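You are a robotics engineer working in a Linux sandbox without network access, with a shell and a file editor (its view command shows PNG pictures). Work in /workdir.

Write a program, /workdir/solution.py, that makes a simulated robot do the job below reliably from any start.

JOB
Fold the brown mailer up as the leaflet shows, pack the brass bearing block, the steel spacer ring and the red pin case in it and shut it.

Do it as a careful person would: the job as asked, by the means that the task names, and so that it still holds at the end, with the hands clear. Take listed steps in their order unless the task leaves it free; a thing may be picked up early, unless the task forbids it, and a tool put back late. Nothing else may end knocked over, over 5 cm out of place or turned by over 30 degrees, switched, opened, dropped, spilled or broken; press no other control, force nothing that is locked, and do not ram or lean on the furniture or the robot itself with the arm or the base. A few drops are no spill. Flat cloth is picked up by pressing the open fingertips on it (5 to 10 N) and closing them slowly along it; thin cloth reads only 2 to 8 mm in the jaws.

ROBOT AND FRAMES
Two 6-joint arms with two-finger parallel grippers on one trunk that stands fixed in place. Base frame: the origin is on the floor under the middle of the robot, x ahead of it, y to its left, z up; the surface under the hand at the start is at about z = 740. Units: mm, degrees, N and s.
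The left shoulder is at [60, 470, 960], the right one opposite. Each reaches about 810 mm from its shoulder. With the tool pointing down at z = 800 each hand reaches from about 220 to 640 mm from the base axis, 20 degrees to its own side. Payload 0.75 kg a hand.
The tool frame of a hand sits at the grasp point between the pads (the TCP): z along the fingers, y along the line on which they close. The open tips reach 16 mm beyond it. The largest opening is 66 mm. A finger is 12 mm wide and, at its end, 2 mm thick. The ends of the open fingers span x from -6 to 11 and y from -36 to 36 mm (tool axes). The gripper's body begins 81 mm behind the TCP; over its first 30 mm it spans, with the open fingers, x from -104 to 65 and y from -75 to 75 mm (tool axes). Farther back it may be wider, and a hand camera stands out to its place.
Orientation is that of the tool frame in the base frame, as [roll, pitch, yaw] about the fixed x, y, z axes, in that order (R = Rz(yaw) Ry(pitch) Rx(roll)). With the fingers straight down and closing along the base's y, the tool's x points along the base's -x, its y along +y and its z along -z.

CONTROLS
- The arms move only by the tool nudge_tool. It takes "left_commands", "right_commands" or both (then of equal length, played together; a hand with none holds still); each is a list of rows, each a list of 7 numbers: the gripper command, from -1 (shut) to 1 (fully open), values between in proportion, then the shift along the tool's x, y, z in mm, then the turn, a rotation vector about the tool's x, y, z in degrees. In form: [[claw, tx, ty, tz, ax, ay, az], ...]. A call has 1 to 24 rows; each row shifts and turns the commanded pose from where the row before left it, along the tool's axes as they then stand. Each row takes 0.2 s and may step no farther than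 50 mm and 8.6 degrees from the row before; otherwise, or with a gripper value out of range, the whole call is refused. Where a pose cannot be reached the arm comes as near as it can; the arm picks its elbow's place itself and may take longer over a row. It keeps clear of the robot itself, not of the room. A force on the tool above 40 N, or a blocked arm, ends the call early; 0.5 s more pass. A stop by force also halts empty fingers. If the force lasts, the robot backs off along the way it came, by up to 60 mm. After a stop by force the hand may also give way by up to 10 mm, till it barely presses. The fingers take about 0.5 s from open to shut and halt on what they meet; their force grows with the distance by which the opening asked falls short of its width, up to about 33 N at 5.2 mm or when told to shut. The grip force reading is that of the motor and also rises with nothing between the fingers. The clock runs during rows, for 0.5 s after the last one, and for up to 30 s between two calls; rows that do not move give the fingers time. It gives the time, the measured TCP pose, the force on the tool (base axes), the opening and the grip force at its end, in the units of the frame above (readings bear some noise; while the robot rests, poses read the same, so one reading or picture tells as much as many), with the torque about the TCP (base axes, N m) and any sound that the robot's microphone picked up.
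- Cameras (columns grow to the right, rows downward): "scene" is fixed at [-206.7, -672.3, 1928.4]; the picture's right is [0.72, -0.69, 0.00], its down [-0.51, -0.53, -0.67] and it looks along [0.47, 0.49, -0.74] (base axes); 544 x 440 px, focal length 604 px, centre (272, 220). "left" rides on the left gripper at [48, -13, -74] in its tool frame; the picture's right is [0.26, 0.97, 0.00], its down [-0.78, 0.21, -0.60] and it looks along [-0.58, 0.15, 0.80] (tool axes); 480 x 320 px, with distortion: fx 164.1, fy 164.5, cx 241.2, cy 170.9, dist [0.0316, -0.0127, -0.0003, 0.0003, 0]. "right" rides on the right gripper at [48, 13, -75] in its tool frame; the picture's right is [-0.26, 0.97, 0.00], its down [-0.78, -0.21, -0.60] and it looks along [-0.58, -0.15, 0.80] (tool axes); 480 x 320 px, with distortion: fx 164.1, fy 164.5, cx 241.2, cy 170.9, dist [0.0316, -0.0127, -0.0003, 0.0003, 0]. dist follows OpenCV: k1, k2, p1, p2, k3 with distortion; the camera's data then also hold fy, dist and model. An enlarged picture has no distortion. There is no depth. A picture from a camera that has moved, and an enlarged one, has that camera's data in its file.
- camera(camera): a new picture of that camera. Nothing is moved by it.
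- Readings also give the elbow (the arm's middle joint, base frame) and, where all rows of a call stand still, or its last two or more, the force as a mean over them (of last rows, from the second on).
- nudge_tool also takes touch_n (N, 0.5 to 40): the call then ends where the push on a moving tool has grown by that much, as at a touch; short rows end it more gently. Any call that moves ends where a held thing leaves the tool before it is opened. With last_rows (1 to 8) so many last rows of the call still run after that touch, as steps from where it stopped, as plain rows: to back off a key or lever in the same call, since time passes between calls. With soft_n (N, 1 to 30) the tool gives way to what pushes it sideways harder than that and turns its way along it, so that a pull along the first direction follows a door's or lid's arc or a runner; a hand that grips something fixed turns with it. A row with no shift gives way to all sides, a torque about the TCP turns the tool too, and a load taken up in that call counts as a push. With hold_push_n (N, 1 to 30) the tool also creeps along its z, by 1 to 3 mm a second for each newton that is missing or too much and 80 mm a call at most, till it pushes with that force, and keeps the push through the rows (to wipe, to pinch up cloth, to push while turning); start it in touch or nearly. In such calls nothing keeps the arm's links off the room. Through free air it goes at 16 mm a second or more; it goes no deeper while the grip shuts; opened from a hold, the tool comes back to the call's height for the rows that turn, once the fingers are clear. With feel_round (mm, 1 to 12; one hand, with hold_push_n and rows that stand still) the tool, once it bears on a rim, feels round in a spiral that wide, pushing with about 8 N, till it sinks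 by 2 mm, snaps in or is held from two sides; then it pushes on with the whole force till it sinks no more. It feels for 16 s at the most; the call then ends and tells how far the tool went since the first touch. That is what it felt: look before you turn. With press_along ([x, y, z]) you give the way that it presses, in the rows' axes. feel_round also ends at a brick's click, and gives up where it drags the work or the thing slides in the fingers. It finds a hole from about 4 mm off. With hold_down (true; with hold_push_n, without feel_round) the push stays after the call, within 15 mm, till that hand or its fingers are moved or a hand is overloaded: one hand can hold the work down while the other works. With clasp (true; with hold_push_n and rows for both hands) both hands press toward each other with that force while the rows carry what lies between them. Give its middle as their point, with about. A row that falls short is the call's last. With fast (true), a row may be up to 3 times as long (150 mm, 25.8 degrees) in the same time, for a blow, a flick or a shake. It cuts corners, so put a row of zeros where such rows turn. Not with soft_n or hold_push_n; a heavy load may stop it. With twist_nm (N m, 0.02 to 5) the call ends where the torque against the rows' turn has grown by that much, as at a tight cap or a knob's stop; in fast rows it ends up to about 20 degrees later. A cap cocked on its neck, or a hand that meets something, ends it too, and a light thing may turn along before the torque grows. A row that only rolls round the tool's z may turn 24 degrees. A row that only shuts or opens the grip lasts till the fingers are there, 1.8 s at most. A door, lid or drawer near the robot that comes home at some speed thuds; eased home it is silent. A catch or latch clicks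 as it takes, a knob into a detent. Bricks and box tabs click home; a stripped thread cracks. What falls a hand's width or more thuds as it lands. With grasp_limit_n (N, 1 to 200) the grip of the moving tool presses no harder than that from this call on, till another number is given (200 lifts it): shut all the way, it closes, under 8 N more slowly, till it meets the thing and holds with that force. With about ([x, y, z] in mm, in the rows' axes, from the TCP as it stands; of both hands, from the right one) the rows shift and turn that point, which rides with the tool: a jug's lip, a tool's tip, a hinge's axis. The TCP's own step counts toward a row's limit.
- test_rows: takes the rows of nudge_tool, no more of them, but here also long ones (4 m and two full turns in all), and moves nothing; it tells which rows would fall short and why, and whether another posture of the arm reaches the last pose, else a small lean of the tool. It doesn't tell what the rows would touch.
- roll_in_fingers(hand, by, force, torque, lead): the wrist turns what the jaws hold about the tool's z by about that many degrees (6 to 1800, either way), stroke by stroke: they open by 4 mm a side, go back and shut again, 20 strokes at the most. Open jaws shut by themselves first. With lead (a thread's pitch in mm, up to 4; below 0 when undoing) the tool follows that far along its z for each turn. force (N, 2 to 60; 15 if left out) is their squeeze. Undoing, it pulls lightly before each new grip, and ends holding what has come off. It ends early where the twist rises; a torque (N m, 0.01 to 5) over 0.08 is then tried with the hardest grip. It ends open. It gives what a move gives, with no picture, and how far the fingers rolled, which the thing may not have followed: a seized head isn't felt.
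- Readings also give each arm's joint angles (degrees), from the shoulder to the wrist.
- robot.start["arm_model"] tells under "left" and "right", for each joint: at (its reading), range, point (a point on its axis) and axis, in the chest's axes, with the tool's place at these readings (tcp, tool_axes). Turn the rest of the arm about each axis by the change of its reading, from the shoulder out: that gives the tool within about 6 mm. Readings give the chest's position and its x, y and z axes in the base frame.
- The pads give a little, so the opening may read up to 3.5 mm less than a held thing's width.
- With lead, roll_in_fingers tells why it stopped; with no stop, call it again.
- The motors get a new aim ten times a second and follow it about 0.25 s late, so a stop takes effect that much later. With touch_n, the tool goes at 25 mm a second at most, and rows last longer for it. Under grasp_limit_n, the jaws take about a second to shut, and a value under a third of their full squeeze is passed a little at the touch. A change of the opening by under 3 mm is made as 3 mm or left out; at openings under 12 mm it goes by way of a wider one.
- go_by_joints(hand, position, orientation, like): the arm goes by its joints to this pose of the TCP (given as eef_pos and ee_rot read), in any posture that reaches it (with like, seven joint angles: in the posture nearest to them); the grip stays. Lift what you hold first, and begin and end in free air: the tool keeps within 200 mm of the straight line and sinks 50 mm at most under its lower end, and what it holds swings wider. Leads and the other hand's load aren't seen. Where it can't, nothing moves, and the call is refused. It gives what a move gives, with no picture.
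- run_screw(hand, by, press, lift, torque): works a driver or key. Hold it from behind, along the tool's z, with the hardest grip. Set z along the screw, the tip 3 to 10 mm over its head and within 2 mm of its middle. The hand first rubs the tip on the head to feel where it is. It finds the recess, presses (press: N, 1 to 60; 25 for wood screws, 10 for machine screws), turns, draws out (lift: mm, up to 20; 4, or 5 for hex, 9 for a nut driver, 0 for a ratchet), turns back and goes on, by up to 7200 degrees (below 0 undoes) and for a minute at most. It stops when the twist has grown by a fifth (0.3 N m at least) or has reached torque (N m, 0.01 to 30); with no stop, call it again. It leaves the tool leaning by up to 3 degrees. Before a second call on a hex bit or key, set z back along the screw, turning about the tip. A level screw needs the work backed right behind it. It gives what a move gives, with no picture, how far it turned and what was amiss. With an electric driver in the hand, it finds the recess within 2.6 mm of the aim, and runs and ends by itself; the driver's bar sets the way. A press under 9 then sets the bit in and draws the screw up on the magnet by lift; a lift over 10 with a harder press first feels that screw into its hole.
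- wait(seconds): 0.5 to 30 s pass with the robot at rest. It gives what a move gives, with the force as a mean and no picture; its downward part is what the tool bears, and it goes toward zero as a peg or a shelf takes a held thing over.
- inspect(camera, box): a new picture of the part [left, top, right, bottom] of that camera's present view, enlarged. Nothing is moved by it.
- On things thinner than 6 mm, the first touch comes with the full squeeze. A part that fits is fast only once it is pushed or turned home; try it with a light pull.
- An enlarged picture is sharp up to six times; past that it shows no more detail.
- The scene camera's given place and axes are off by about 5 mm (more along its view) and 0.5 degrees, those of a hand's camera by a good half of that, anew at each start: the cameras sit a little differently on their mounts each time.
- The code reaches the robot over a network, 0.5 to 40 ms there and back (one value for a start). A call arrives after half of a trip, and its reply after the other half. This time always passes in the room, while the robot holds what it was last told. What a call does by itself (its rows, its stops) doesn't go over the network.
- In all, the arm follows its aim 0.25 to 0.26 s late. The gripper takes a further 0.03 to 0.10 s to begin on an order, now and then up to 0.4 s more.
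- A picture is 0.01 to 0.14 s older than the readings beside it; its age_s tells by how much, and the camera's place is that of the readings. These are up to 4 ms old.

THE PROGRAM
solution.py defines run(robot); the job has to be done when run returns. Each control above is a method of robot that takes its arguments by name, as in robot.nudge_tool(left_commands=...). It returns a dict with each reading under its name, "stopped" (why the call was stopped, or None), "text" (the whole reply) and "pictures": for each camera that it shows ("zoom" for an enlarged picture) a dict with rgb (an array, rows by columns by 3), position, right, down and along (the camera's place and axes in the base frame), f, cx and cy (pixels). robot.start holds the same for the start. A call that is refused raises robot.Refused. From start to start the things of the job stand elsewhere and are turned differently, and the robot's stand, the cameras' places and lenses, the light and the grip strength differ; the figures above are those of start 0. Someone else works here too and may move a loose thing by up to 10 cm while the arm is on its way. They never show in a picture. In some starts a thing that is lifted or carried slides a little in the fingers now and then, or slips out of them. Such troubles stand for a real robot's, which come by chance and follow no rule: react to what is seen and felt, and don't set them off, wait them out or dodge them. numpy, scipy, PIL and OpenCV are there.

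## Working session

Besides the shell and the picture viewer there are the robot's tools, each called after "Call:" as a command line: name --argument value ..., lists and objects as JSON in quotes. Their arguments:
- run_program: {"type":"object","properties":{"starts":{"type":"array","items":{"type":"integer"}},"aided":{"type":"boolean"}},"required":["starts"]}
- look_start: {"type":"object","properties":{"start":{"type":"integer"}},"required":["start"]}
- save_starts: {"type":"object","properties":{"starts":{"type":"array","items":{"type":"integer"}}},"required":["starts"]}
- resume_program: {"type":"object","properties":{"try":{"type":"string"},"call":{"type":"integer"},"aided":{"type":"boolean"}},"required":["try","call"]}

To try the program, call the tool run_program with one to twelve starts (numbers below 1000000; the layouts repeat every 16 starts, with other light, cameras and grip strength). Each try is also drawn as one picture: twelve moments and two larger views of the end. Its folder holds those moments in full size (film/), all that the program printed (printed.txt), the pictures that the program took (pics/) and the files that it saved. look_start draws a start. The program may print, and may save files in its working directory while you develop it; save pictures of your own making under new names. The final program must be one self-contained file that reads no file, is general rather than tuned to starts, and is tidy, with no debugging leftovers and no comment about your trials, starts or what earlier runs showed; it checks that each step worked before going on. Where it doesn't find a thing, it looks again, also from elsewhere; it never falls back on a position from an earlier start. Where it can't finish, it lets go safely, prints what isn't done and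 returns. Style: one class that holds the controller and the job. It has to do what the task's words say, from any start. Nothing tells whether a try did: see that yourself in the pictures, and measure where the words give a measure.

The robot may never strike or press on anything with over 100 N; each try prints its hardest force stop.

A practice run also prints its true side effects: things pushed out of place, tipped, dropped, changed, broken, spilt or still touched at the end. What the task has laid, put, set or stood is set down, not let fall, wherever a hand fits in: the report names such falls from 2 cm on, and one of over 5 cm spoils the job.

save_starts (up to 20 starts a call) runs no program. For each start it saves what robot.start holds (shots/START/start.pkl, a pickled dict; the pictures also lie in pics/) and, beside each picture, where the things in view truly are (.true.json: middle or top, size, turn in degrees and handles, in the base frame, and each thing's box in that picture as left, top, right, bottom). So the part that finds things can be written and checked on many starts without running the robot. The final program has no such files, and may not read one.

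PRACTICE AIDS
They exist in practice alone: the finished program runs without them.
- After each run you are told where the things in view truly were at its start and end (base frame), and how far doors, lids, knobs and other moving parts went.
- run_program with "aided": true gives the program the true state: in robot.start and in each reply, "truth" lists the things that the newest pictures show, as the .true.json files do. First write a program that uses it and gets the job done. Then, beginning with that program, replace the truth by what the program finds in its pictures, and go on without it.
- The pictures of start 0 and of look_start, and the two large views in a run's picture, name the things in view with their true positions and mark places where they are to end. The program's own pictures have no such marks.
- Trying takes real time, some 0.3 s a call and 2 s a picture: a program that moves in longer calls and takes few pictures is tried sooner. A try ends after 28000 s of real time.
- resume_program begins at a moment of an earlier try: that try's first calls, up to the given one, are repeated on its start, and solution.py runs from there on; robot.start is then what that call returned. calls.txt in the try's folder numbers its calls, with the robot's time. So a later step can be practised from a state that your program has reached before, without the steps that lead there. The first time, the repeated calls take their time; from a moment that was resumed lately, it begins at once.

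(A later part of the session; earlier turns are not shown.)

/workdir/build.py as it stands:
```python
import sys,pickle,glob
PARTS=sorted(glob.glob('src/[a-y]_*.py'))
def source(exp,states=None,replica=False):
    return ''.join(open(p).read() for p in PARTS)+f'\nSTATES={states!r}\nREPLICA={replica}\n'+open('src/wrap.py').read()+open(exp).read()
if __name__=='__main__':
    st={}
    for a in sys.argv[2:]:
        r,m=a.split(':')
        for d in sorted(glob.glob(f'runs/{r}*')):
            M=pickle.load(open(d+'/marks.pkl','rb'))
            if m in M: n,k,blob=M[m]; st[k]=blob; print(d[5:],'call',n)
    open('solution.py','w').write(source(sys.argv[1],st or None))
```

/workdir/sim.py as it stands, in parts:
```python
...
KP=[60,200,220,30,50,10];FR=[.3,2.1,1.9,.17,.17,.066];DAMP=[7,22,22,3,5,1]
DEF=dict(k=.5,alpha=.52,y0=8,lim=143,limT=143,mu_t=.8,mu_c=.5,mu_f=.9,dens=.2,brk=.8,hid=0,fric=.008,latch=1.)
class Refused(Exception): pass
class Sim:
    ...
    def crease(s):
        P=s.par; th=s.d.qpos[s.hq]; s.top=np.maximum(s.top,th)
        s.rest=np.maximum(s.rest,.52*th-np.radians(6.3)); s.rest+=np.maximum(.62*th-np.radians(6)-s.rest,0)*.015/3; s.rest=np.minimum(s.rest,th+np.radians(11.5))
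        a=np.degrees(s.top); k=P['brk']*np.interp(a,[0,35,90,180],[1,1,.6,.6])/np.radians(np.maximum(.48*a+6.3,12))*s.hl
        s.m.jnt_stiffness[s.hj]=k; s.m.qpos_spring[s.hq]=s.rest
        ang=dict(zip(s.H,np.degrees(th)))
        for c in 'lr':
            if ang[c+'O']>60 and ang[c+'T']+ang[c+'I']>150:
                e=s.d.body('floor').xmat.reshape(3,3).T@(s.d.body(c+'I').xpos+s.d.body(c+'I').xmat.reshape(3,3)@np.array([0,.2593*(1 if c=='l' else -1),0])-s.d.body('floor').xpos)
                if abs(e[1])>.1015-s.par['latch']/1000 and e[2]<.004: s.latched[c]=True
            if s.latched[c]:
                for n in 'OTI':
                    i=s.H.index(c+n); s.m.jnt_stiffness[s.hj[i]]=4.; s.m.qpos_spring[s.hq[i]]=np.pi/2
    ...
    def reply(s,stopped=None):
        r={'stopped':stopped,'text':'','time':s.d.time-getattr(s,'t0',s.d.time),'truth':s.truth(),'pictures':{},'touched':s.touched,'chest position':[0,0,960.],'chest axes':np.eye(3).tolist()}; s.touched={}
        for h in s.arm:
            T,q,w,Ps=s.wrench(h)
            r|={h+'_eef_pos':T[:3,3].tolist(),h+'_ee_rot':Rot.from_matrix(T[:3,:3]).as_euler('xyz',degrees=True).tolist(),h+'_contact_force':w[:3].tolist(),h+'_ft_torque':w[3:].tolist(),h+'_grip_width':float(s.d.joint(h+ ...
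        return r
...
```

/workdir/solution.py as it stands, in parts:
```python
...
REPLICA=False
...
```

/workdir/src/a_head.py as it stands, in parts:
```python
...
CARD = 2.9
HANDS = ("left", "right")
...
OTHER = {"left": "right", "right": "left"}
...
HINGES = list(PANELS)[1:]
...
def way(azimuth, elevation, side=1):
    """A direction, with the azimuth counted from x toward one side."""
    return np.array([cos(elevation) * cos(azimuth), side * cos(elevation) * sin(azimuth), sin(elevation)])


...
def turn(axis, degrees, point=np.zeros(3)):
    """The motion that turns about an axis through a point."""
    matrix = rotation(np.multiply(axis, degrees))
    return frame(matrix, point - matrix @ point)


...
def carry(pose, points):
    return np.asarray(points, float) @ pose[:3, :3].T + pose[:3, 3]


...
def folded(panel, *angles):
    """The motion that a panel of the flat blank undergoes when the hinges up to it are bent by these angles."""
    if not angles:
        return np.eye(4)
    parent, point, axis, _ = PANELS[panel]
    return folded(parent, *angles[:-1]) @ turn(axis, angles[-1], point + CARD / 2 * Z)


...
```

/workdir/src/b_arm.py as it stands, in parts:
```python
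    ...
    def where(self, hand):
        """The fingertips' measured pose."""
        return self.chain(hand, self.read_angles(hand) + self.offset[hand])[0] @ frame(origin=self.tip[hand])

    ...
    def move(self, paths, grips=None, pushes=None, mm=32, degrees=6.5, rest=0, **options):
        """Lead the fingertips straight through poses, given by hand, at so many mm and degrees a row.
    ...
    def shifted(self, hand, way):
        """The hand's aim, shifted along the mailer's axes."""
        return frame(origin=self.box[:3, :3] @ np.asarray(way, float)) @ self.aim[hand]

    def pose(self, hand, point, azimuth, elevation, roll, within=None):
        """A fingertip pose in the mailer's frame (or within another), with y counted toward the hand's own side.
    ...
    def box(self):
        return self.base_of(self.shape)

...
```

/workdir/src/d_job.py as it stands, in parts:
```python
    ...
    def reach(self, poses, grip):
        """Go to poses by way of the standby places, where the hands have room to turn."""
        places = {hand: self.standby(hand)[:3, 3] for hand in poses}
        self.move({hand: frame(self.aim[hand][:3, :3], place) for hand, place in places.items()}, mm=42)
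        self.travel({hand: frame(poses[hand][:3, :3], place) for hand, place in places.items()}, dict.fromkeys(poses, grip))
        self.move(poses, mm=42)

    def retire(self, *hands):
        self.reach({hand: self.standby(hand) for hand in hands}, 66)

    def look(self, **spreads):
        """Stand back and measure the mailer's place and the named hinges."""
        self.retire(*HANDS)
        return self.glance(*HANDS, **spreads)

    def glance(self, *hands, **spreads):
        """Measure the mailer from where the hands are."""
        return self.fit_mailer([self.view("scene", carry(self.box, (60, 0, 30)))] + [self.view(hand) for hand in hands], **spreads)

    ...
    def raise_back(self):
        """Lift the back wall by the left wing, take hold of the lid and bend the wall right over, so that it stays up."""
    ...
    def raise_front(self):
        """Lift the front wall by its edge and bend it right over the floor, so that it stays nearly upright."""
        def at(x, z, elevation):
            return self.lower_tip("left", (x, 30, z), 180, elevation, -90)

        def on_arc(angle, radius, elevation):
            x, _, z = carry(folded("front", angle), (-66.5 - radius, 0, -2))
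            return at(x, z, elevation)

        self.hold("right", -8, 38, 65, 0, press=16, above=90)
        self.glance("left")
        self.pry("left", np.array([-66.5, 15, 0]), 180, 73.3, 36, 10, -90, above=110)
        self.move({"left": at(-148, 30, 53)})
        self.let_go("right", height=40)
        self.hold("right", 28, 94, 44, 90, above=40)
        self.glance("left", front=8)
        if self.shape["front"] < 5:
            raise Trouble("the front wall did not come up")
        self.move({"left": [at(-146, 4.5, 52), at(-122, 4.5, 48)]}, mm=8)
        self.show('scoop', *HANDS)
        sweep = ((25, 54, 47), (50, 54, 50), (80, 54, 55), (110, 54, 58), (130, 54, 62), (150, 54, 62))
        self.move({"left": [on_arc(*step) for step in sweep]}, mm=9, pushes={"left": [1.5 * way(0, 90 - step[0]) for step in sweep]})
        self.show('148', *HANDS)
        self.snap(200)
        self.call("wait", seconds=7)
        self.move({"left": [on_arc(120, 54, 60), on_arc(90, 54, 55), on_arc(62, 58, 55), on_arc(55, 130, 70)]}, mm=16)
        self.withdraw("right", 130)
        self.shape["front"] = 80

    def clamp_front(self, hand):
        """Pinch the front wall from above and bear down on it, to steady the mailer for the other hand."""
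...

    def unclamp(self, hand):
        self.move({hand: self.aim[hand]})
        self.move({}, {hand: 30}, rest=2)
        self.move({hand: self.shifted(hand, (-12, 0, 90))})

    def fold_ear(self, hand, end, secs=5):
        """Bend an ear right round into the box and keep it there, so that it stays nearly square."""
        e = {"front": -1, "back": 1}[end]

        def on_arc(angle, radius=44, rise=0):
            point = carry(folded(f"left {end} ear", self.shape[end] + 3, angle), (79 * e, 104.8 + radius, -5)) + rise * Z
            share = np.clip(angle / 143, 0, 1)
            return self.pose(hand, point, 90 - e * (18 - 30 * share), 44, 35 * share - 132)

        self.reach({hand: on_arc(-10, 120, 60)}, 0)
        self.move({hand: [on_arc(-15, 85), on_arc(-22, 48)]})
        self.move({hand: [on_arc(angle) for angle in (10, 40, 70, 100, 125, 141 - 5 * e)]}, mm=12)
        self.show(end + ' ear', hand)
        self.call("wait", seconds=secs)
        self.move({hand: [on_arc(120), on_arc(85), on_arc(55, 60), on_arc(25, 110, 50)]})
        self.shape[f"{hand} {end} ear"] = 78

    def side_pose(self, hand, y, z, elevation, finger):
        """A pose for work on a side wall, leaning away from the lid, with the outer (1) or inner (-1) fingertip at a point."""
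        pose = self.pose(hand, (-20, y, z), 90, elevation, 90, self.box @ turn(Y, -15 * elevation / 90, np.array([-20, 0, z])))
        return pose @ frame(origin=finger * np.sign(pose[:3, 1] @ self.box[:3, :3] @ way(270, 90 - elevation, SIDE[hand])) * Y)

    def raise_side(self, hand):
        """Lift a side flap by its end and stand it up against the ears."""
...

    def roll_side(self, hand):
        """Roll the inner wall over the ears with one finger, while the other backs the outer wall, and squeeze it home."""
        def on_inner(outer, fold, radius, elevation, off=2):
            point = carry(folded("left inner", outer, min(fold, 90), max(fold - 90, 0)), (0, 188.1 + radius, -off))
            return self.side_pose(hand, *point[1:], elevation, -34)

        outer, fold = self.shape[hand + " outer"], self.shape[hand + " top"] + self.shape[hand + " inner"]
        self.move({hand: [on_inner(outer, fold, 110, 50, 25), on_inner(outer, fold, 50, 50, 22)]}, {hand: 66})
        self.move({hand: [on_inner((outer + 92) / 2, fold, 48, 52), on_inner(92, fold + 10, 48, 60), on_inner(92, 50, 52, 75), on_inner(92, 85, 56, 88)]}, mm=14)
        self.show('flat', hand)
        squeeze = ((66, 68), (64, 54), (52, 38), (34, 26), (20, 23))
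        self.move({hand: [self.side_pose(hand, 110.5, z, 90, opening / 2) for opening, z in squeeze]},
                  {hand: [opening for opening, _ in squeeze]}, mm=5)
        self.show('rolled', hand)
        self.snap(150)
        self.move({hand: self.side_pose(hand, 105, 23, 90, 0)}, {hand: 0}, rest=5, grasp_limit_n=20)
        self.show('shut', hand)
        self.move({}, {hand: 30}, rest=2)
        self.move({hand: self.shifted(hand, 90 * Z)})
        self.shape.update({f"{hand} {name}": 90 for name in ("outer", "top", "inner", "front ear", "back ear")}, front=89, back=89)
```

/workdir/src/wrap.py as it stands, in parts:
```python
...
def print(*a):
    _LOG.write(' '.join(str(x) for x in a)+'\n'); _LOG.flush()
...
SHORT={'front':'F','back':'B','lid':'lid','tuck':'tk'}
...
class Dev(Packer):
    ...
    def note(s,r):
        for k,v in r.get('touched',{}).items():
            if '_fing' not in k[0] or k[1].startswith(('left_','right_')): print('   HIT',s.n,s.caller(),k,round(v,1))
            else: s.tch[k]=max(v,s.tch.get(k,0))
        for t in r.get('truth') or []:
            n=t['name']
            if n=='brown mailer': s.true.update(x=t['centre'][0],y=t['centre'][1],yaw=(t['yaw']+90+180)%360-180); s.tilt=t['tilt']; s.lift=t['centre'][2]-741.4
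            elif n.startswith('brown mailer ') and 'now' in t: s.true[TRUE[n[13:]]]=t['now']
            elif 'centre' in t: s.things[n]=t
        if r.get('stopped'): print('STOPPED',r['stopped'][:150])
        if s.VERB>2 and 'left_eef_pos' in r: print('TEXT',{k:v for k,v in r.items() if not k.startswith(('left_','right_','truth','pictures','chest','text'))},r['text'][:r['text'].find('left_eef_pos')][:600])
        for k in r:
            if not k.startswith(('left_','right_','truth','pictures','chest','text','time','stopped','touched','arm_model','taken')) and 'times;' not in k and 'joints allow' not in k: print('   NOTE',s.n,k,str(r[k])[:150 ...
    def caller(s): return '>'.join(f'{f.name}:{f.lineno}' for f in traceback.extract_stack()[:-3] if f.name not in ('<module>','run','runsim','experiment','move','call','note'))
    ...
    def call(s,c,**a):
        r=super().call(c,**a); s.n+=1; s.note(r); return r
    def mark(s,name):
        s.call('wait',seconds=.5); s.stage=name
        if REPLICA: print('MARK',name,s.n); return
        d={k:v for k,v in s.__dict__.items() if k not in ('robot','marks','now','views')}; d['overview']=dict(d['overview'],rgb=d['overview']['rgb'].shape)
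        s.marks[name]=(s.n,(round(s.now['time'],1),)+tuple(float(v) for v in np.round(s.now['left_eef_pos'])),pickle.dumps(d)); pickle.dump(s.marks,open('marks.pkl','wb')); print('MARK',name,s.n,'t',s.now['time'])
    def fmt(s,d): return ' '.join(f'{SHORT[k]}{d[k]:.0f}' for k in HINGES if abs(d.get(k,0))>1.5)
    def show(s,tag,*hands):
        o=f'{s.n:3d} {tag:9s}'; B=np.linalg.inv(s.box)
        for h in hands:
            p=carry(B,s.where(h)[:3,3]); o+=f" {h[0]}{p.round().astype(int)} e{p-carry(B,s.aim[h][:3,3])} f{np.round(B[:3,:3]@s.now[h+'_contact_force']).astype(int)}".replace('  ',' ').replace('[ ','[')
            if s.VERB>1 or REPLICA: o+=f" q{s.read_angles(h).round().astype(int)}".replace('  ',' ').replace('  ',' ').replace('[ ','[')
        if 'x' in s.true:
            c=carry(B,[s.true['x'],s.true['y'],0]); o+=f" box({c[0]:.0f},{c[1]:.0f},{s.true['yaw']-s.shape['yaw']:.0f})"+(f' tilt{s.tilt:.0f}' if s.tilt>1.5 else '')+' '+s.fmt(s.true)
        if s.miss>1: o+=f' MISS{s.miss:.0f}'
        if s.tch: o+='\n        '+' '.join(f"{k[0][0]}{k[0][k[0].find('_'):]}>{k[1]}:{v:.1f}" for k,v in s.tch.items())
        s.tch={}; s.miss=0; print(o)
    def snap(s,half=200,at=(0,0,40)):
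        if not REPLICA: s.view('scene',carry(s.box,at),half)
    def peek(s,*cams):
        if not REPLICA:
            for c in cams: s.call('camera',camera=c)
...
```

```bash
cd /workdir && python3 - <<'E'
p='/workdir/src/d_job.py'; s=open(p).read()
s=s.replace("def fold_ear(self, hand, end, secs=5):","def fold_ear(self, hand, end):").replace('self.call("wait", seconds=secs)','self.call("wait", seconds=6)')
s=s.replace('''    def unclamp(self, hand):''','''    def on_lid(self, hand, angle, y=80):
        """The pose in which a hand pinches the lid across its wing, with the back wall at an angle."""
        return self.pose(hand, (214, y, CARD / 2), 80, 0, -90, self.box @ folded("back", angle))

    def clamp_lid(self, hand):
        """Pinch the lid and bear down on it, to steady the mailer and its back wall."""
        self.reach({hand: self.on_lid(hand, self.shape["back"], 200)}, 50)
        self.move({hand: self.on_lid(hand, self.shape["back"])}, mm=24)
        self.move({}, {hand: 0}, rest=5, grasp_limit_n=15)
        self.move({hand: self.on_lid(hand, 80)}, mm=12)
        self.move({hand: self.where(hand)}, pushes={hand: -5 * Z})
        self.show('lid', hand)

    def unclamp_lid(self, hand):
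        self.move({hand: self.on_lid(hand, 86)})
        self.move({}, {hand: 50}, rest=2)
        self.move({hand: self.on_lid(hand, 86, 200)})

    def unclamp(self, hand):''')
s=s.replace("def roll_side(self, hand):","def roll_side(self, hand, first):")
s=s.replace('''        self.show('flat', hand)
''','''        self.show('flat', hand)
        if first:
            self.move({OTHER[hand]: self.on_lid(OTHER[hand], 92)}, pushes={OTHER[hand]: -5 * Z}, mm=10)
            self.show('B90', *HANDS)
''')
s=s.replace('''        self.move({hand: [self.side_pose(hand, 110.5, z, 90, opening / 2) for opening, z in squeeze]},
                  {hand: [opening for opening, _ in squeeze]}, mm=5)
''','''        for opening, z in squeeze:
            self.move({hand: self.side_pose(hand, 111.5, z, 90, opening / 2)}, {hand: [opening]}, mm=5)
            self.peek('scene'); self.show(f'{opening}', hand)
''')
s=s.replace('''        self.move({}, {hand: 30}, rest=2)
        self.move({hand: self.shifted(hand, 90 * Z)})
        self.shape.update({f"{hand} {name}"''','''        self.move({hand: self.aim[hand]}, pushes={hand: -10 * Z})
        self.show('down', hand)
        self.shape.update({f"{hand} {name}"''')
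open(p,'w').write(s)
p='/workdir/src/wrap.py'; s=open(p).read()
s=s.replace("""f{np.round(B[:3,:3]@s.now[h+'_contact_force']).astype(int)}\"""","""f{np.round(B[:3,:3]@s.now[h+'_contact_force']).astype(int)} g{s.now[h+'_grip_width']:.0f}\"""")
open(p,'w').write(s)
p='/workdir/sim.py'; s=open(p).read()
s=s.replace("lim=143,limT=143,mu_t=.8","lim=138,limT=102,mu_t=.6").replace("brk=.8","brk=.6").replace(".62*th-np.radians(6)-s.rest",".61*th-np.radians(1)-s.rest")
open(p,'w').write(s)
E
cat > dev/x3.py <<'E'
def experiment(b):
    b.peek('scene')
    if b.stage<'B' or b.stage=='start': b.raise_back(); b.show('done',*HANDS); b.look(back=8,lid=5); b.mark('B')
    if b.stage<'D': b.raise_front(); b.look(front=8,back=4); b.mark('D')
    if b.stage<'E':
      for h in ('right','left'):
        b.clamp_front(OTHER[h]); b.glance(h,front=4)
        for e in ('front','back'): b.fold_ear(h,e); b.show('done')
        if h=='right': b.unclamp('left'); b.retire('left')
        b.retire(h); b.glance(h,front=5,back=5,**{h+' front ear':10,h+' back ear':10})
      b.mark('E')
    if b.stage<'F': b.raise_side('left'); b.glance('left',**{'left outer':10,'left top':8}); b.mark('F')
    if b.stage<'G':
        b.unclamp('right'); b.retire('right'); b.glance('right',back=5); b.clamp_lid('right'); b.glance('left',back=5); b.mark('G')
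    if b.stage<'H':
        b.roll_side('left',True); b.unclamp_lid('right'); b.retire('right'); b.glance('right',back=5,front=5); b.show('done'); b.mark('H')
    if b.stage<'I':
        b.raise_side('right'); b.glance('right',**{'right outer':10,'right top':8}); b.roll_side('right',False)
        for h in HANDS: b.unclamp(h)
        b.look(back=5,front=5); b.show('done'); b.mark('I')
E
python3 rs2.py dev/x3.py "" | cut -c1-220 | sed -n '/MARK F/,$p' 
```

```text
MARK F 150
164 lid       r[93 -80 142] e[0.8 -0.6 -2. ] f[0 -1 10] g3 q[20 53 72 92 69 66] box(-9,1,-0) F83 B72 lid8 lfe81 lbe80 lw11 lO46 lT10 lI9 rfe78 rbe81
        l_fing1>lI:0.9 r_fing1>F:27.4 r_fing-1>F:16.8 l_fing-1>lI:0.1 r_fing1>lid:5.7 r_fing1>rw:3.0 r_fing-1>rw:3.3 r_fing-1>lid:4.7
MARK G 165
167 flat      l[-17 80 80] e[2.4 2.3 0.3] f[-10 15  3] g66 q[51 36 82 -13 52 58] box(-0,-0,-0) F78 B71 lid9 lfe114 lbe107 lw11 lO95 lT36 lI50 rfe78 rbe81
        r_fing1>lid:7.7 r_fing1>rw:3.0 r_fing-1>lid:5.5 r_fing-1>rw:3.1 l_fing-1>lI:1.9
   HIT 168 roll_side:831 ('left_bracket', 'tuck') 1.3
168 B90       l[-19 77 80] e[0.4 -0.3 0.2] f[-10 13  3] g66 q[51 36 82 -13 52 58] r[64 -82 145] e[2.7 -2. -3.6] f[16 6 -3] g3 q[22 46 88 98 66 46] box(-1,-1,-1) F80 B88 lid4 tk-4 lfe92 lbe90 lw11 lO91 lT40 lI50 rfe78 rbe
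        l_fing-1>lI:1.9 r_fing1>lid:6.1 r_fing1>rw:3.2 r_fing-1>lid:5.9 r_fing-1>rw:3.9
   HIT 169 roll_side:835 ('left_bracket', 'tuck') 1.7
169 66        l[-20 77 69] e[0.4 -1.3 0.9] f[-11 14  3] g66 q[52 38 81 -15 53 60] box(-2,-1,-1) F80 B88 lid4 lfe93 lbe90 lw11 lO91 lT46 lI56 rfe78 rbe81
        l_fing-1>lI:1.0 r_fing1>lid:7.0 r_fing1>rw:2.2 r_fing-1>lid:6.4 r_fing-1>rw:3.3
   HIT 170 roll_side:835 ('left_bracket', 'tuck') 1.1
170 64        l[-21 78 54] e[-0.7 -1.6 0. ] f[3 -4 6] g64 q[52 39 82 -15 51 60] box(-2,-1,-1) F81 B88 lid5 lfe93 lbe90 lw11 lO91 lT52 lI64 rfe78 rbe81
        l_fing-1>lI:1.8 r_fing1>lid:6.2 r_fing1>rw:2.8 r_fing-1>lid:6.4 r_fing-1>rw:3.1 l_fing1>lO:1.5
   HIT 171 roll_side:835 ('left_bracket', 'lw') 2.0
171 52        l[-21 83 39] e[-1. -2.3 0.5] f[2 -5 6] g52 q[51 40 84 -16 48 61] box(-2,-1,-1) F81 B87 lid5 lfe92 lbe90 lw9 lO90 lT52 lI82 rfe78 rbe81
        l_fing1>lO:5.7 l_fing-1>lI:1.7 r_fing1>lid:7.5 r_fing1>rw:4.2 r_fing-1>lid:5.2 r_fing-1>rw:4.6
   HIT 172 roll_side:835 ('left_bracket', 'lw') 2.3
172 34        l[-20 92 27] e[-0.4 -2.2 0.6] f[3 -5 6] g34 q[51 40 86 -16 45 61] box(-2,-2,-1) F82 B87 lid5 lfe89 lbe89 lw8 lO89 lT53 lI102 rfe78 rbe81
        l_fing1>lO:3.3 l_fing-1>lI:1.5 r_fing1>lid:4.7 r_fing1>rw:2.0 r_fing-1>lid:3.7 r_fing-1>rw:2.2
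   HIT 173 roll_side:835 ('left_bracket', 'lw') 1.0
173 20        l[-21 99 24] e[-0.8 -2.4 1.5] f[10 -14 -4] g20 q[50 39 88 -17 44 61] box(-2,-1,-1) F83 B87 lid6 lfe89 lbe89 lw7 lO89 lT67 lI102 rfe78 rbe81
        l_fing1>lO:4.6 l_fing-1>lI:1.3 r_fing1>lid:6.6 r_fing1>rw:2.1 r_fing-1>lid:6.5 r_fing-1>rw:2.2
173 rolled    l[-21 99 24] e[-0.8 -2.4 1.5] f[10 -14 -4] g20 q[50 39 88 -17 44 61] box(-2,-1,-1) F83 B87 lid6 lfe89 lbe89 lw7 lO89 lT67 lI102 rfe78 rbe81
   HIT 174 roll_side:839 ('left_bracket', 'lw') 0.8
174 shut      l[-21 104 24] e[-0.7 -1.2 1.3] f[8 -11 -4] g9 q[50 39 89 -17 44 60] box(-2,-2,-1) F85 B87 lid6 lfe89 lbe89 lw5 lO90 lT90 lI90 rfe78 rbe81
        l_fing1>lO:19.5 l_fing-1>lI:19.5 r_fing1>lid:6.4 r_fing1>rw:3.5 r_fing-1>lid:6.4 r_fing-1>rw:2.9
   HIT 175 roll_side:841 ('left_bracket', 'lw') 0.7
175 down      l[-21 104 23] e[-1.1 -0.9 -0.5] f[-1 0 16] g9 q[50 39 89 -17 44 60] box(-3,-2,-1) F85 B87 lid5 lfe89 lbe89 lw5 lO90 lT90 lI90 rfe78 rbe81
        l_fing1>lO:10.4 l_fing-1>lI:19.8 r_fing1>lid:6.2 r_fing1>rw:2.5 r_fing-1>lid:5.9 r_fing-1>rw:3.2
   HIT 176 unclamp_lid:772 ('left_bracket', 'lw') 0.7
   HIT 177 unclamp_lid:773 ('left_bracket', 'lw') 0.2
   HIT 178 unclamp_lid:774 ('left_bracket', 'lw') 0.2
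   HIT 179 retire:574>reach:569 ('left_bracket', 'lw') 0.2
   HIT 180 retire:574>reach:570>travel:233 ('left_bracket', 'lw') 0.2
   HIT 181 retire:574>reach:570>travel:233 ('left_bracket', 'lw') 0.2
   HIT 182 retire:574>reach:571 ('left_bracket', 'lw') 0.2
182 done      box(0,0,0) F85 B85 lid7 lfe89 lbe89 lw10 lO90 lT90 lI90 rfe78 rbe81
        l_fing1>lO:18.1 l_fing-1>lI:10.6 r_fing1>lid:6.7 r_fing1>rw:2.3 r_fing-1>lid:6.1 r_fing-1>rw:3.6
   HIT 183 mk:17>mark:888 ('left_bracket', 'lw') 0.2
MARK H 183
   HIT 184 raise_side:808>pry:640>reach:569 ('left_bracket', 'lw') 0.2
   HIT 185 raise_side:808>pry:640>reach:570>travel:233 ('left_bracket', 'lw') 0.2
   HIT 186 raise_side:808>pry:640>reach:571 ('left_bracket', 'lw') 0.2
   HIT 187 raise_side:808>pry:641 ('left_bracket', 'lw') 0.2
   HIT 188 raise_side:808>pry:643>press:636 ('left_bracket', 'lw') 0.2
188 edge      l[-24 107 12] e[-5.8  2.4 -10.8] f[0 4 5] g9 q[50 40 89 -16 44 61] r[-21 -225  7] e[-0.9 -0.8 0.1] f[-7 -11  1] g66 q[30 33 105 17 38 17] box(-2,2,0) F85 B85 lid7 lfe90 lbe90 lw10 lO91 lT90 lI90 rfe78 rbe81
        l_fing1>lO:11.4 l_fing-1>lI:10.6 r_fing-1>table:17.5 r_fing-1>rI:5.4
   HIT 189 raise_side:808>pry:647>press:636 ('left_bracket', 'lw') 0.3
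   HIT 190 raise_side:808>pry:647>press:636 ('left_bracket', 'lw') 0.2
190 pried     l[-26 104 12] e[-8.3 -0.3 -11.4] f[0 2 5] g9 q[50 40 89 -16 44 61] r[-26 -183  96] e[-6.3 12.4 1.8] f[-2 -3 -6] g66 q[34 24 99 14 51 26] box(-4,-1,-0) F85 B85 lid7 lfe89 lbe89 lw10 lO90 lT90 lI90 rfe78 rbe8
        l_fing1>lO:11.5 l_fing-1>lI:17.5 r_fing-1>rI:5.6
   HIT 191 raise_side:808>pry:649>press:636 ('left_bracket', 'lw') 0.3
   HIT 192 raise_side:809 ('left_bracket', 'lw') 0.3
   HIT 193 raise_side:811 ('left_bracket', 'lw') 0.3
193 scoop     r[-24 -206  29] e[-0.9 -1.1 -1.7] f[-10 -5  8] g66 q[17 35 119 89 47 -64] box(0,1,0) F85 B85 lid7 lfe90 lbe90 lw10 lO91 lT90 lI90 rfe78 rbe81 rO3 rT8 rI7
        l_fing1>lO:10.9 l_fing-1>lI:10.4 r_fing-1>rI:0.5
   HIT 194 raise_side:813 ('left_bracket', 'lw') 0.3
194 up        r[-21 -71 144] e[2.1 -1.7 -1.1] f[-11 -9  3] g66 q[35 25 104 76 38 -26] box(0,1,0) F85 B85 lid7 lfe90 lbe90 lw10 lO91 lT90 lI90 rfe90 rbe90 rO90 rT12 rI10
        l_fing1>lO:17.8 l_fing-1>lI:10.3 r_fing-1>rI:1.3
   HIT 195 raise_side:816 ('left_bracket', 'lw') 0.3
   HIT 196 raise_side:817 ('left_bracket', 'lw') 0.3
   HIT 197 roll_side:827 ('left_bracket', 'lw') 0.3
   HIT 198 roll_side:828 ('left_bracket', 'lw') 0.3
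   HIT 198 roll_side:828 ('right_bracket', 'tuck') 0.3
198 flat      r[-17 -79 80] e[2.7 -2.3 -0.3] f[-10 -15  2] g66 q[52 37 80 -13 53 59] box(1,1,0) F85 B85 lid7 lfe90 lbe90 lw10 lO91 lT90 lI90 rfe90 rbe90 rO91 rT69 rI19
        l_fing1>lO:18.9 l_fing-1>lI:11.1 r_fing-1>rI:0.8 r_fing1>rI:2.5
   HIT 199 roll_side:835 ('left_bracket', 'lw') 0.2
199 66        r[-18 -80 68] e[2.4 -1. -0. ] f[-10 -15  3] g66 q[53 39 79 -15 54 61] box(1,1,0) F85 B85 lid7 lfe90 lbe90 lw10 lO91 lT90 lI90 rfe90 rbe90 rO91 rT82 rI18
        l_fing1>lO:10.2 l_fing-1>lI:10.1 r_fing1>rI:0.9
   HIT 200 roll_side:835 ('left_bracket', 'lw') 0.2
200 64        r[-18 -80 54] e[1.5 -0.3 0.1] f[4 4 6] g64 q[53 40 79 -15 52 62] box(1,1,0) F85 B85 lid6 lfe90 lbe90 lw10 lO91 lT90 lI90 rfe90 rbe90 rO91 rT91 rI22
        l_fing1>lO:10.4 l_fing-1>lI:10.2 r_fing1>rI:1.3
   HIT 201 roll_side:835 ('left_bracket', 'lw') 0.4
201 52        r[-19 -85 39] e[0.8 0.9 1. ] f[3 5 7] g52 q[53 41 81 -16 49 62] box(1,1,0) F85 B85 lid6 lfe90 lbe90 lw9 lO91 lT90 lI90 rfe90 rbe90 rO90 rT95 rI37
        l_fing1>lO:10.7 l_fing-1>lI:10.2 r_fing1>rI:1.7 r_fing-1>rO:1.9
   HIT 202 roll_side:835 ('left_bracket', 'lw') 0.3
202 34        r[-19 -93 27] e[0.5 2. 1. ] f[3 5 6] g34 q[52 41 84 -16 47 62] box(1,2,0) F86 B86 lid6 lfe90 lbe90 lw9 lO91 lT90 lI90 rfe89 rbe89 rO90 rT96 rI58
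        l_fing1>lO:10.2 l_fing-1>lI:10.3 r_fing1>rI:2.2 r_fing-1>rO:4.0
   HIT 203 roll_side:835 ('left_bracket', 'lw') 0.3
203 20        r[-20 -99 25] e[-0.3 2.7 2. ] f[10 14 -4] g20 q[52 40 86 -16 45 62] box(1,2,0) F86 B86 lid5 lfe90 lbe90 lw9 lO91 lT90 lI90 rfe89 rbe89 rO89 rT96 rI73
        l_fing1>lO:10.2 l_fing-1>lI:17.6 r_fing1>rI:1.8 r_fing-1>rO:2.8
203 rolled    r[-20 -99 25] e[-0.3 2.7 2. ] f[10 14 -4] g20 q[52 40 86 -16 45 62] box(1,2,0) F86 B86 lid5 lfe90 lbe90 lw9 lO91 lT90 lI90 rfe89 rbe89 rO89 rT96 rI73
   HIT 204 roll_side:839 ('left_bracket', 'lw') 0.3
204 shut      r[-20 -103  25] e[0.4 2.2 2.1] f[10 14 -4] g9 q[51 40 87 -17 45 62] box(2,3,0) F86 B85 lid6 lfe90 lbe90 lw9 lO91 lT90 lI90 rfe89 rbe89 rO90 rT90 rI90
        l_fing1>lO:11.1 l_fing-1>lI:20.0 r_fing-1>rO:20.1 r_fing1>rI:17.9
   HIT 205 roll_side:841 ('left_bracket', 'lw') 0.4
205 down      r[-20 -103  24] e[0.3 2. 1.4] f[0 1 16] g9 q[51 40 87 -17 45 62] box(2,3,0) F86 B85 lid6 lfe90 lbe90 lw9 lO91 lT90 lI90 rfe89 rbe89 rO89 rT90 rI90
        l_fing1>lO:10.4 l_fing-1>lI:10.2 r_fing1>rI:10.5 r_fing-1>rO:9.7
   HIT 206 unclamp:777 ('left_bracket', 'lw') 0.5
   HIT 207 unclamp:778 ('left_bracket', 'lw') 0.6
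   HIT 208 unclamp:779 ('left_bracket', 'lw') 0.1
214 done      box(0,0,0) F85 B85 lid9 lfe89 lbe89 lw11 lO90 lT90 lI90 rfe89 rbe89 rO90 rT90 rI90
        l_fing1>lO:29.4 l_fing-1>lI:49.8 r_fing1>rI:19.2 r_fing-1>rO:21.3
MARK I 215
sim 406 real 50.9
```

```bash
cd /workdir && python3 - <<'E'
p='/workdir/src/d_job.py'; s=open(p).read()
i=s.index("    def roll_side(")
s=s[:i]+'''    def bend_side(self, hand):
        """Push the side flap up again and bend its inner wall level across the ears."""
        def on_inner(outer, fold, radius, elevation, off=2):
            point = carry(folded("left inner", outer, min(fold, 90), max(fold - 90, 0)), (0, 188.1 + radius, -off))
            return self.side_pose(hand, *point[1:], elevation, -34)

        outer, fold = self.shape[hand + " outer"], self.shape[hand + " top"] + self.shape[hand + " inner"]
        self.move({hand: [on_inner(outer, fold, 110, 50, 25), on_inner(outer, fold, 50, 50, 22)]}, {hand: 66})
        self.move({hand: [on_inner((outer + 92) / 2, fold, 48, 52), on_inner(92, fold + 10, 48, 60), on_inner(92, 50, 52, 75), on_inner(92, 80, 54, 88)]}, mm=14)
        self.show('flat', hand)

    def close_side(self, hand):
        """Roll the inner wall down with one finger, while the other backs the outer wall, and squeeze it home."""
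        squeeze = ((66, 68), (64, 54), (52, 40), (34, 31), (20, 29))
        for opening, z in squeeze:
            self.move({hand: self.side_pose(hand, 112, z, 90, opening / 2)}, {hand: [opening]}, mm=5)
            self.peek('scene'); self.show(f'{opening}', hand)
        self.snap(150)
        self.move({hand: self.side_pose(hand, 105, 29, 90, 0)}, {hand: 0}, rest=5, grasp_limit_n=20)
        self.show('shut', hand)
        self.move({hand: self.where(hand)}, pushes={hand: -10 * Z})
        self.show('down', hand)
        self.shape.update({f"{hand} {name}": 90 for name in ("outer", "top", "inner", "front ear", "back ear")}, front=86, back=86)

'''
s=s.replace("turn(Y, -15 * elevation / 90,","turn(Y, -20 * elevation / 90,")
s=s.replace('''        self.move({hand: self.on_lid(hand, 80)}, mm=12)
        self.move({hand: self.where(hand)}, pushes={hand: -5 * Z})
''','''        angles = np.linspace(self.shape["back"], 91, 4)
        self.move({hand: [self.on_lid(hand, angle) for angle in angles]}, pushes={hand: [-6 * way(0, angle) for angle in angles]}, mm=10)
''')
s=s.replace('''        self.snap(200)
        self.call("wait", seconds=7)''','''        self.call("wait", seconds=14)''')
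open(p,'w').write(s)
p='/workdir/src/wrap.py'; s=open(p).read()
s=s.replace("""            if '_fing' not in k[0] or k[1].startswith(('left_','right_')): print('   HIT',s.n,s.caller(),k,round(v,1))""",
"""            if '_fing' not in k[0] or k[1].startswith(('left_','right_')):
                if s.__dict__.setdefault('hits',{}).get(k,-9)<s.n-4: print('   HIT',s.n,s.caller(),k,round(v,1))
                s.hits[k]=s.n""")
s=s.replace("""    def fmt(s,d): return ' '.join(f'{SHORT[k]}{d[k]:.0f}' for k in HINGES if abs(d.get(k,0))>1.5)""",
"""    def fmt(s,d,every=False):
        old=s.__dict__.setdefault('shown',{}); ks=[k for k in HINGES if abs(d.get(k,0)-(0 if every else old.get(k,0)))>1.5]; old.update({k:d.get(k,0) for k in ks})
        return ' '.join(f'{SHORT[k]}{d[k]:.0f}' for k in ks)""")
s=s.replace("' '+s.fmt(s.true)","' '+s.fmt(s.true,tag=='all')")
s=s.replace("if s.VERB>1 or REPLICA: o+=","if s.VERB>1: o+=").replace("        if s.tch: o+=","        if s.tch and s.VERB>1: o+=")
open(p,'w').write(s)
E
cat > dev/x3.py <<'E'
def experiment(b):
    b.peek('scene')
    if b.stage<'B' or b.stage=='start': b.raise_back(); b.show('done',*HANDS); b.look(back=8,lid=5); b.mark('B')
    if b.stage<'D': b.raise_front(); b.look(front=8,back=4); b.mark('D')
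    if b.stage<'E':
      for h in ('right','left'):
        b.clamp_front(OTHER[h]); b.glance(h,front=4)
        for e in ('front','back'): b.fold_ear(h,e); b.show('done')
        if h=='right': b.unclamp('left'); b.retire('left')
        b.retire(h); b.glance(h,front=5,back=5,**{h+' front ear':10,h+' back ear':10})
      b.mark('E')
    if b.stage<'F': b.raise_side('left'); b.glance('left',**{'left outer':10,'left top':8}); b.mark('F')
    if b.stage<'G':
        b.bend_side('left'); b.unclamp('right'); b.retire('right'); b.peek('scene'); b.show('all'); b.clamp_lid('right'); b.mark('G')
    if b.stage<'H':
        b.close_side('left'); b.unclamp_lid('right'); b.retire('right'); b.glance('right',back=5,front=5); b.show('all'); b.mark('H')
    if b.stage<'I':
        b.raise_side('right'); b.glance('right',**{'right outer':10,'right top':8}); b.bend_side('right'); b.close_side('right')
        for h in HANDS: b.unclamp(h)
        b.look(back=5,front=5); b.show('all'); b.mark('I')
E
python3 rs2.py dev/x3.py F | cut -c1-220; python3 build.py dev/x3.py 028:F
```

```text
152 flat      l[-16 83 85] e[3.1 2.8 -0.2] f[-9 15 3] g66 box(1,-1,-0) F88 B81 lid9 lfe90 lbe94 lw12 lO91 lT59 lI25 rfe78 rbe81
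158 all       box(10,3,1) F84 B83 lid9 lfe90 lbe90 lw11 lO90 lT63 lI21 rfe78 rbe81
165 lid       r[65 -81 144] e[1.4 -1.1 -4.8] f[17 6 -2] g3 box(1,3,-0) B90 lid2 lw8 lO88 lT66
MARK G 166
167 66        l[-19 75 78] e[0.6 -3.9 10.3] f[-11 16 10] g66 box(1,2,-0) lfe91 lw11 lO91 lT72 lI19
168 64        l[-18 75 78] e[2.1 -5. 23.6] f[-2 -1 24] g64 box(1,2,-0) lbe95 lT84 lI13
169 52        l[-15 78 77] e[5.2 -8.3 36.8] f[-3 -3 33] g53 box(2,2,-0) lT98
170 34        l[-11 77 64] e[8.6 -17.8 33. ] f[2 -7 17] g34 box(2,2,-1) F87 lfe89 lbe89 lT102 lI46
171 20        l[-14 79 56] e[6.4 -22.6 26.8] f[10 -18  7] g19 box(2,2,-1) 
172 shut      l[-15 88 50] e[5.2 -16.9 20.7] f[9 -15  5] g-2 box(1,3,-1) lI48
173 down      l[-16 88 49] e[-0.7 -0.6 -0.6] f[8 -10  5] g-2 box(1,3,-1) 
180 all       box(0,0,0) F87 B87 lid8 lfe89 lbe89 lw11 lO89 lT102 lI45 rfe78 rbe81
MARK H 181
186 edge      l[-27 74 46] e[-11.8 -5.9 -3.6] f[-5 9 4] g-2 r[-26 -211  9] e[-6.4 13.1 1.4] f[-6 -5 0] g66 box(-3,16,-1) B85 lT90 lI37
188 pried     l[-28 74 46] e[-12.  -6.1 -3.7] f[-5 7 4] g-2 r[-26 -182  96] e[-6.5 13.2 1.7] f[-3 -3 -6] g66 box(-2,18,-1) lO88
191 scoop     r[-23 -207  30] e[0.5 -1.9 -0.9] f[-10 -6  9] g66 box(1,10,0) 
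192 up        r[-24 -69 143] e[-0. -0. -1.4] f[-11 -10  2] g66 box(1,10,0) 
STOPPED force 69 in row 5
Traceback (most recent call last):
  File "/workdir/rs2.py", line 20, in runsim
    try: g['experiment'](b)
         ~~~~~~~~~~~~~~~^^^
  File "src", line 943, in experiment
  File "src", line 826, in bend_side
  File "src", line 289, in move
Trouble: a move was stopped: force 69 in row 5

sim 382 real 9.1
028_start0 call 221
```

```bash
cd /workdir && python3 - <<'E'
p='/workdir/src/d_job.py'; s=open(p).read()
s=s.replace("on_inner(92, 50, 52, 75), on_inner(92, 80, 54, 88)]}, mm=14)","on_inner(92, 50, 47, 75), on_inner(92, 84, 46, 88)]}, mm=14)\n        self.shape.update({hand + \" outer\": 90, hand + \" top\": 35, hand + \" inner\": 52, hand + \" front ear\": 90, hand + \" back ear\": 90})")
s=s.replace('''        squeeze = ((66, 68), (64, 54), (52, 40), (34, 31), (20, 29))
        for opening, z in squeeze:
            self.move({hand: self.side_pose(hand, 112, z, 90, opening / 2)}, {hand: [opening]}, mm=5)
''','''        squeeze = ((123, 74, 66), (118, 60, 60), (113, 46, 48), (112, 35, 35), (112, 30, 23))
        for y, z, opening in squeeze:
            self.move({hand: self.side_pose(hand, y, z, 90, opening / 2)}, {hand: [opening]}, mm=5)
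''')
i=s.index("    def unclamp_lid("); j=s.index("    def fold_ear(")
s=s[:i]+'''    def release(self, hand, opening, *path):
        """Open a hand before it eases off, and take it away."""
        bearing = self.push[hand] @ self.box[:3, :3]
        self.move({hand: [self.aim[hand]] * 3 + list(path)}, {hand: opening}, pushes={hand: [bearing] * 2 + [0 * Z] * (1 + len(path))})

    def unclamp_lid(self, hand):
        self.release(hand, 50, self.on_lid(hand, 87, 200))

    def unclamp(self, hand):
        self.release(hand, 32, self.shifted(hand, (-12, 0, 90)))

'''+s[j:]
open(p,'w').write(s)
E
sed -i "s/b.retire('right'); b.peek('scene'); b.show('all'); b.clamp_lid/b.retire('right'); b.glance('right',back=5,front=4); b.show('all'); b.clamp_lid/" dev/x3.py
python3 rs2.py dev/x3.py F | cut -c1-220; python3 build.py dev/x3.py 028:F
```

```text
152 flat      l[-18 89 80] e[1.9 2.1 -0.2] f[-9 15 3] g66 box(0,-0,-0) F88 B81 lid9 lfe90 lbe95 lw11 lO91 lT63 lI25 rfe78 rbe81
156 all       box(0,0,0) F88 B81 lid9 lfe90 lbe95 lw11 lO91 lT65 lI24 rfe78 rbe81
163 lid       r[64 -80 146] e[-0.1 0.3 -3. ] f[16 6 -1] g3 box(-1,0,-0) F85 B90 lid2 lbe89
MARK G 164
165 66        l[-20 89 74] e[0.1 -1. -0.1] f[-9 14 3] g66 box(-1,-0,-0) lO89 lT75
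166 60        l[-20 87 60] e[0.1 -0.8 -0.2] f[-8 13 4] g60 box(-1,-0,-0) lT88
167 48        l[-20 87 47] e[-0.1 -2.1 1.2] f[3 -4 7] g48 box(-1,-0,-0) lfe93 lO91 lT96 lI32
168 35        l[-20 92 37] e[0.2 -2.8 1.9] f[3 -5 7] g35 box(-1,-0,-0) F87 lfe90 lT102 lI44
169 23        l[-20 98 30] e[0.4 -2.3 0.4] f[7 -10  2] g23 box(-1,-0,-0) lI61
170 shut      l[-19 105 30] e[0.5 -0.  1.3] f[8 -12 -4] g9 box(-2,-0,-0) lT90 lI90
171 down      l[-20 105 28] e[-0.5 0.1 -2.1] f[1 -3 14] g9 box(-2,-0,-0) 
176 all       box(0,-0,0) F86 B86 lid9 lfe89 lbe89 lw11 lO90 lT90 lI90 rfe78 rbe81
MARK H 177
182 edge      l[-26 105 16] e[-9.3  4.2 -14.4] f[-1 5 4] g9 r[-20 -226  7] e[-0.3 -2.4 0.2] f[-8 -11  2] g66 box(-5,0,0) 
184 pried     l[-29 100 16] e[-12.7 -1. -14.4] f[-3 4 4] g9 r[-26 -183  96] e[-6.2 12.9 1.7] f[-3 -3 -6] g66 box(-9,-5,-0) B85 rT5 rI5
187 scoop     r[-25 -206  29] e[-0.7 -1.4 -1.8] f[-10 -4  8] g66 box(1,1,0) rO3 rT8 rI7
188 up        r[-22 -71 144] e[2.2 -1.6 -0.6] f[-11 -9  3] g66 box(2,2,0) rfe90 rbe90 rO90 rT11 rI10
192 flat      r[-18 -89 81] e[1.9 -1.3 0.2] f[-9 -13  3] g66 box(1,1,0) rT68 rI19
193 66        r[-18 -89 75] e[1.7 0.6 0.7] f[-9 -13  3] g66 box(1,1,0) rT78
194 60        r[-19 -88 61] e[1.4 0.3 0.6] f[-9 -12  5] g60 box(1,2,0) rT92
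195 48        r[-19 -87 48] e[0.8 2.2 2.2] f[4 4 7] g48 box(1,2,0) rfe93 rbe93 rI35
196 35        r[-20 -92 37] e[0.4 2.4 1.6] f[3 5 7] g35 box(1,2,0) rfe89 rbe89 rO89 rT97 rI51
197 23        r[-20 -98 31] e[0.1 2.7 0.5] f[6 8 3] g23 box(1,2,0) rT98 rI66
198 shut      r[-20 -104  29] e[-0.3 0.6 0.5] f[8 11 -5] g9 box(0,1,0) rT90 rI90
199 down      r[-20 -104  29] e[-0.1 0.2 -0.9] f[2 2 15] g9 box(0,1,0) 
204 all       box(0,0,0) F85 B85 lid9 lfe89 lbe89 lw11 lO90 lT90 lI90 rfe89 rbe89 rO90 rT90 rI90
MARK I 205
sim 399 real 11.2
028_start0 call 221
```

```bash
cd /workdir && sed -i 's/self.move({hand: self.side_pose(hand, 105, 29, 90, 0)}, {hand: 0}, rest=5, grasp_limit_n=20)/self.move({hand: self.side_pose(hand, 105, 29, 90, 0)}, {hand: 0}, rest=5, grasp_limit_n=200)/' src/d_job.py && python3 build.py dev/x3.py 028:F
```

```text
028_start0 call 221
```

Call:
resume_program --try "028_start0" --call 221 --aided true

```text
start 0: the program ran to its end; ended at 471 s after 72 calls; force stops 0; side effects: sample box right side is still touched; sample box right inner is still touched; sample box left inner is still touched; picture: runs/030_start0/film.png
truly, at the start (base frame, mm): brown mailer middle [324.0, 143.0, 741.0], turned -124.0 degrees; brass bearing block middle [541.0, -389.0, 748.0], turned 105.0 degrees; brown mailer inside top [327.0, 141.0, 743.0], turned -124.0 degrees; steel spacer ring middle [658.0, 450.0, 748.0], turned 159.0 degrees; red pin case middle [645.0, 238.0, 749.0], turned -63.0 degrees; brown mailer right back ear middle [331.0, -26.0, 741.0], turned to 0.0 degrees (shut 90.0, open 0.0); brown mailer right lid wing middle [423.0, -76.0, 741.0], turned to 0.0 degrees (shut 90.0, open 0.0); brown mailer right outer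 wall middle [242.0, 23.0, 741.0], turned to -0.0 degrees (shut 90.0, open 0.0); brown mailer back wall middle [409.0, 85.0, 741.0], turned to -0.0 degrees (shut 90.0, open 0.0); brown mailer right wall top middle [219.0, -9.0, 741.0], turned to 0.0 degrees (shut 90.0, open 0.0); brown mailer lid middle [492.0, 28.0, 741.0], turned to -0.0 degrees (shut 90.0, open 0.0); brown mailer right inner wall middle [197.0, -42.0, 741.0], turned to 0.0 degrees (shut 90.0, open 0.0); brown mailer left front ear middle [316.0, 312.0, 741.0], turned to -0.0 degrees (shut 90.0, open 0.0); brown mailer left outer wall middle [406.0, 263.0, 741.0], turned to 0.0 degrees (shut 90.0, open 0.0); brown mailer left wall top middle [428.0, 296.0, 741.0], turned to 0.0 degrees (shut 90.0, open 0.0); brown mailer left inner wall middle [450.0, 328.0, 741.0], turned to 0.0 degrees (shut 90.0, open 0.0)
truly, at the end (base frame, mm): brown mailer middle [445.0, -9.0, 742.0], turned -91.0 degrees; brass bearing block middle [541.0, -389.0, 748.0], turned 105.0 degrees; brown mailer inside top [449.0, -9.0, 743.0], turned -91.0 degrees; steel spacer ring middle [658.0, 450.0, 748.0], turned 159.0 degrees; red pin case middle [645.0, 238.0, 749.0], turned -63.0 degrees; brown mailer left front ear middle [407.0, 97.0, 780.0], turned to 89.5 degrees (shut 90.0, open 0.0); brown mailer right front ear middle [403.0, -113.0, 780.0], turned to 89.6 degrees (shut 90.0, open 0.0); brown mailer left outer wall middle [447.0, 100.0, 778.0], turned to 89.5 degrees (shut 90.0, open 0.0); brown mailer left inner wall middle [447.0, 86.0, 784.0], turned to 111.9 degrees (shut 90.0, open 0.0); brown mailer right inner wall middle [444.0, -111.0, 781.0], turned to 111.2 degrees (shut 90.0, open 0.0); brown mailer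 right outer wall middle [444.0, -117.0, 778.0], turned to 90.0 degrees (shut 90.0, open 0.0); brown mailer right wall top middle [444.0, -114.0, 816.0], turned to 68.8 degrees (shut 90.0, open 0.0); brown mailer left wall top middle [447.0, 98.0, 817.0], turned to 54.3 degrees (shut 90.0, open 0.0); brown mailer left back ear middle [485.0, 96.0, 778.0], turned to 89.6 degrees (shut 90.0, open 0.0); brown mailer right back ear middle [482.0, -114.0, 778.0], turned to 89.6 degrees (shut 90.0, open 0.0); brown mailer front wall middle [375.0, -7.0, 778.0], turned to 83.9 degrees (shut 90.0, open 0.0)
truly, parts that move: brown mailer right back ear turns from 90 (shut) to 0 (open) degrees: 0 at the start, 0 to 90 on the way, 89.6 at the end; brown mailer right lid wing turns from 90 (shut) to 0 (open) degrees: 0 at the start, 0 to 0.1 on the way, 0.1 at the end; brown mailer right outer wall turns from 90 (shut) to 0 (open) degrees: -0 at the start, -0 to 90.3 on the way, 90 at the end; brown mailer back wall turns from 90 (shut) to 0 (open) degrees: -0 at the start, -0 to 89.1 on the way, 87.3 at the end; brown mailer right wall top turns from 90 (shut) to 0 (open) degrees: 0 at the start, 0 to 81.5 on the way, 68.8 at the end; brown mailer lid turns from 90 (shut) to 0 (open) degrees: -0 at the start, -0.8 to 3 on the way, 1 at the end; brown mailer right inner wall turns from 90 (shut) to 0 (open) degrees: 0 at the start, -0.1 to 111.3 on the way, 111.2 at the end; brown mailer left front ear turns from 90 (shut) to 0 (open) degrees: -0 at the start, -0 to 92.3 on the way, 89.5 at the end
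```

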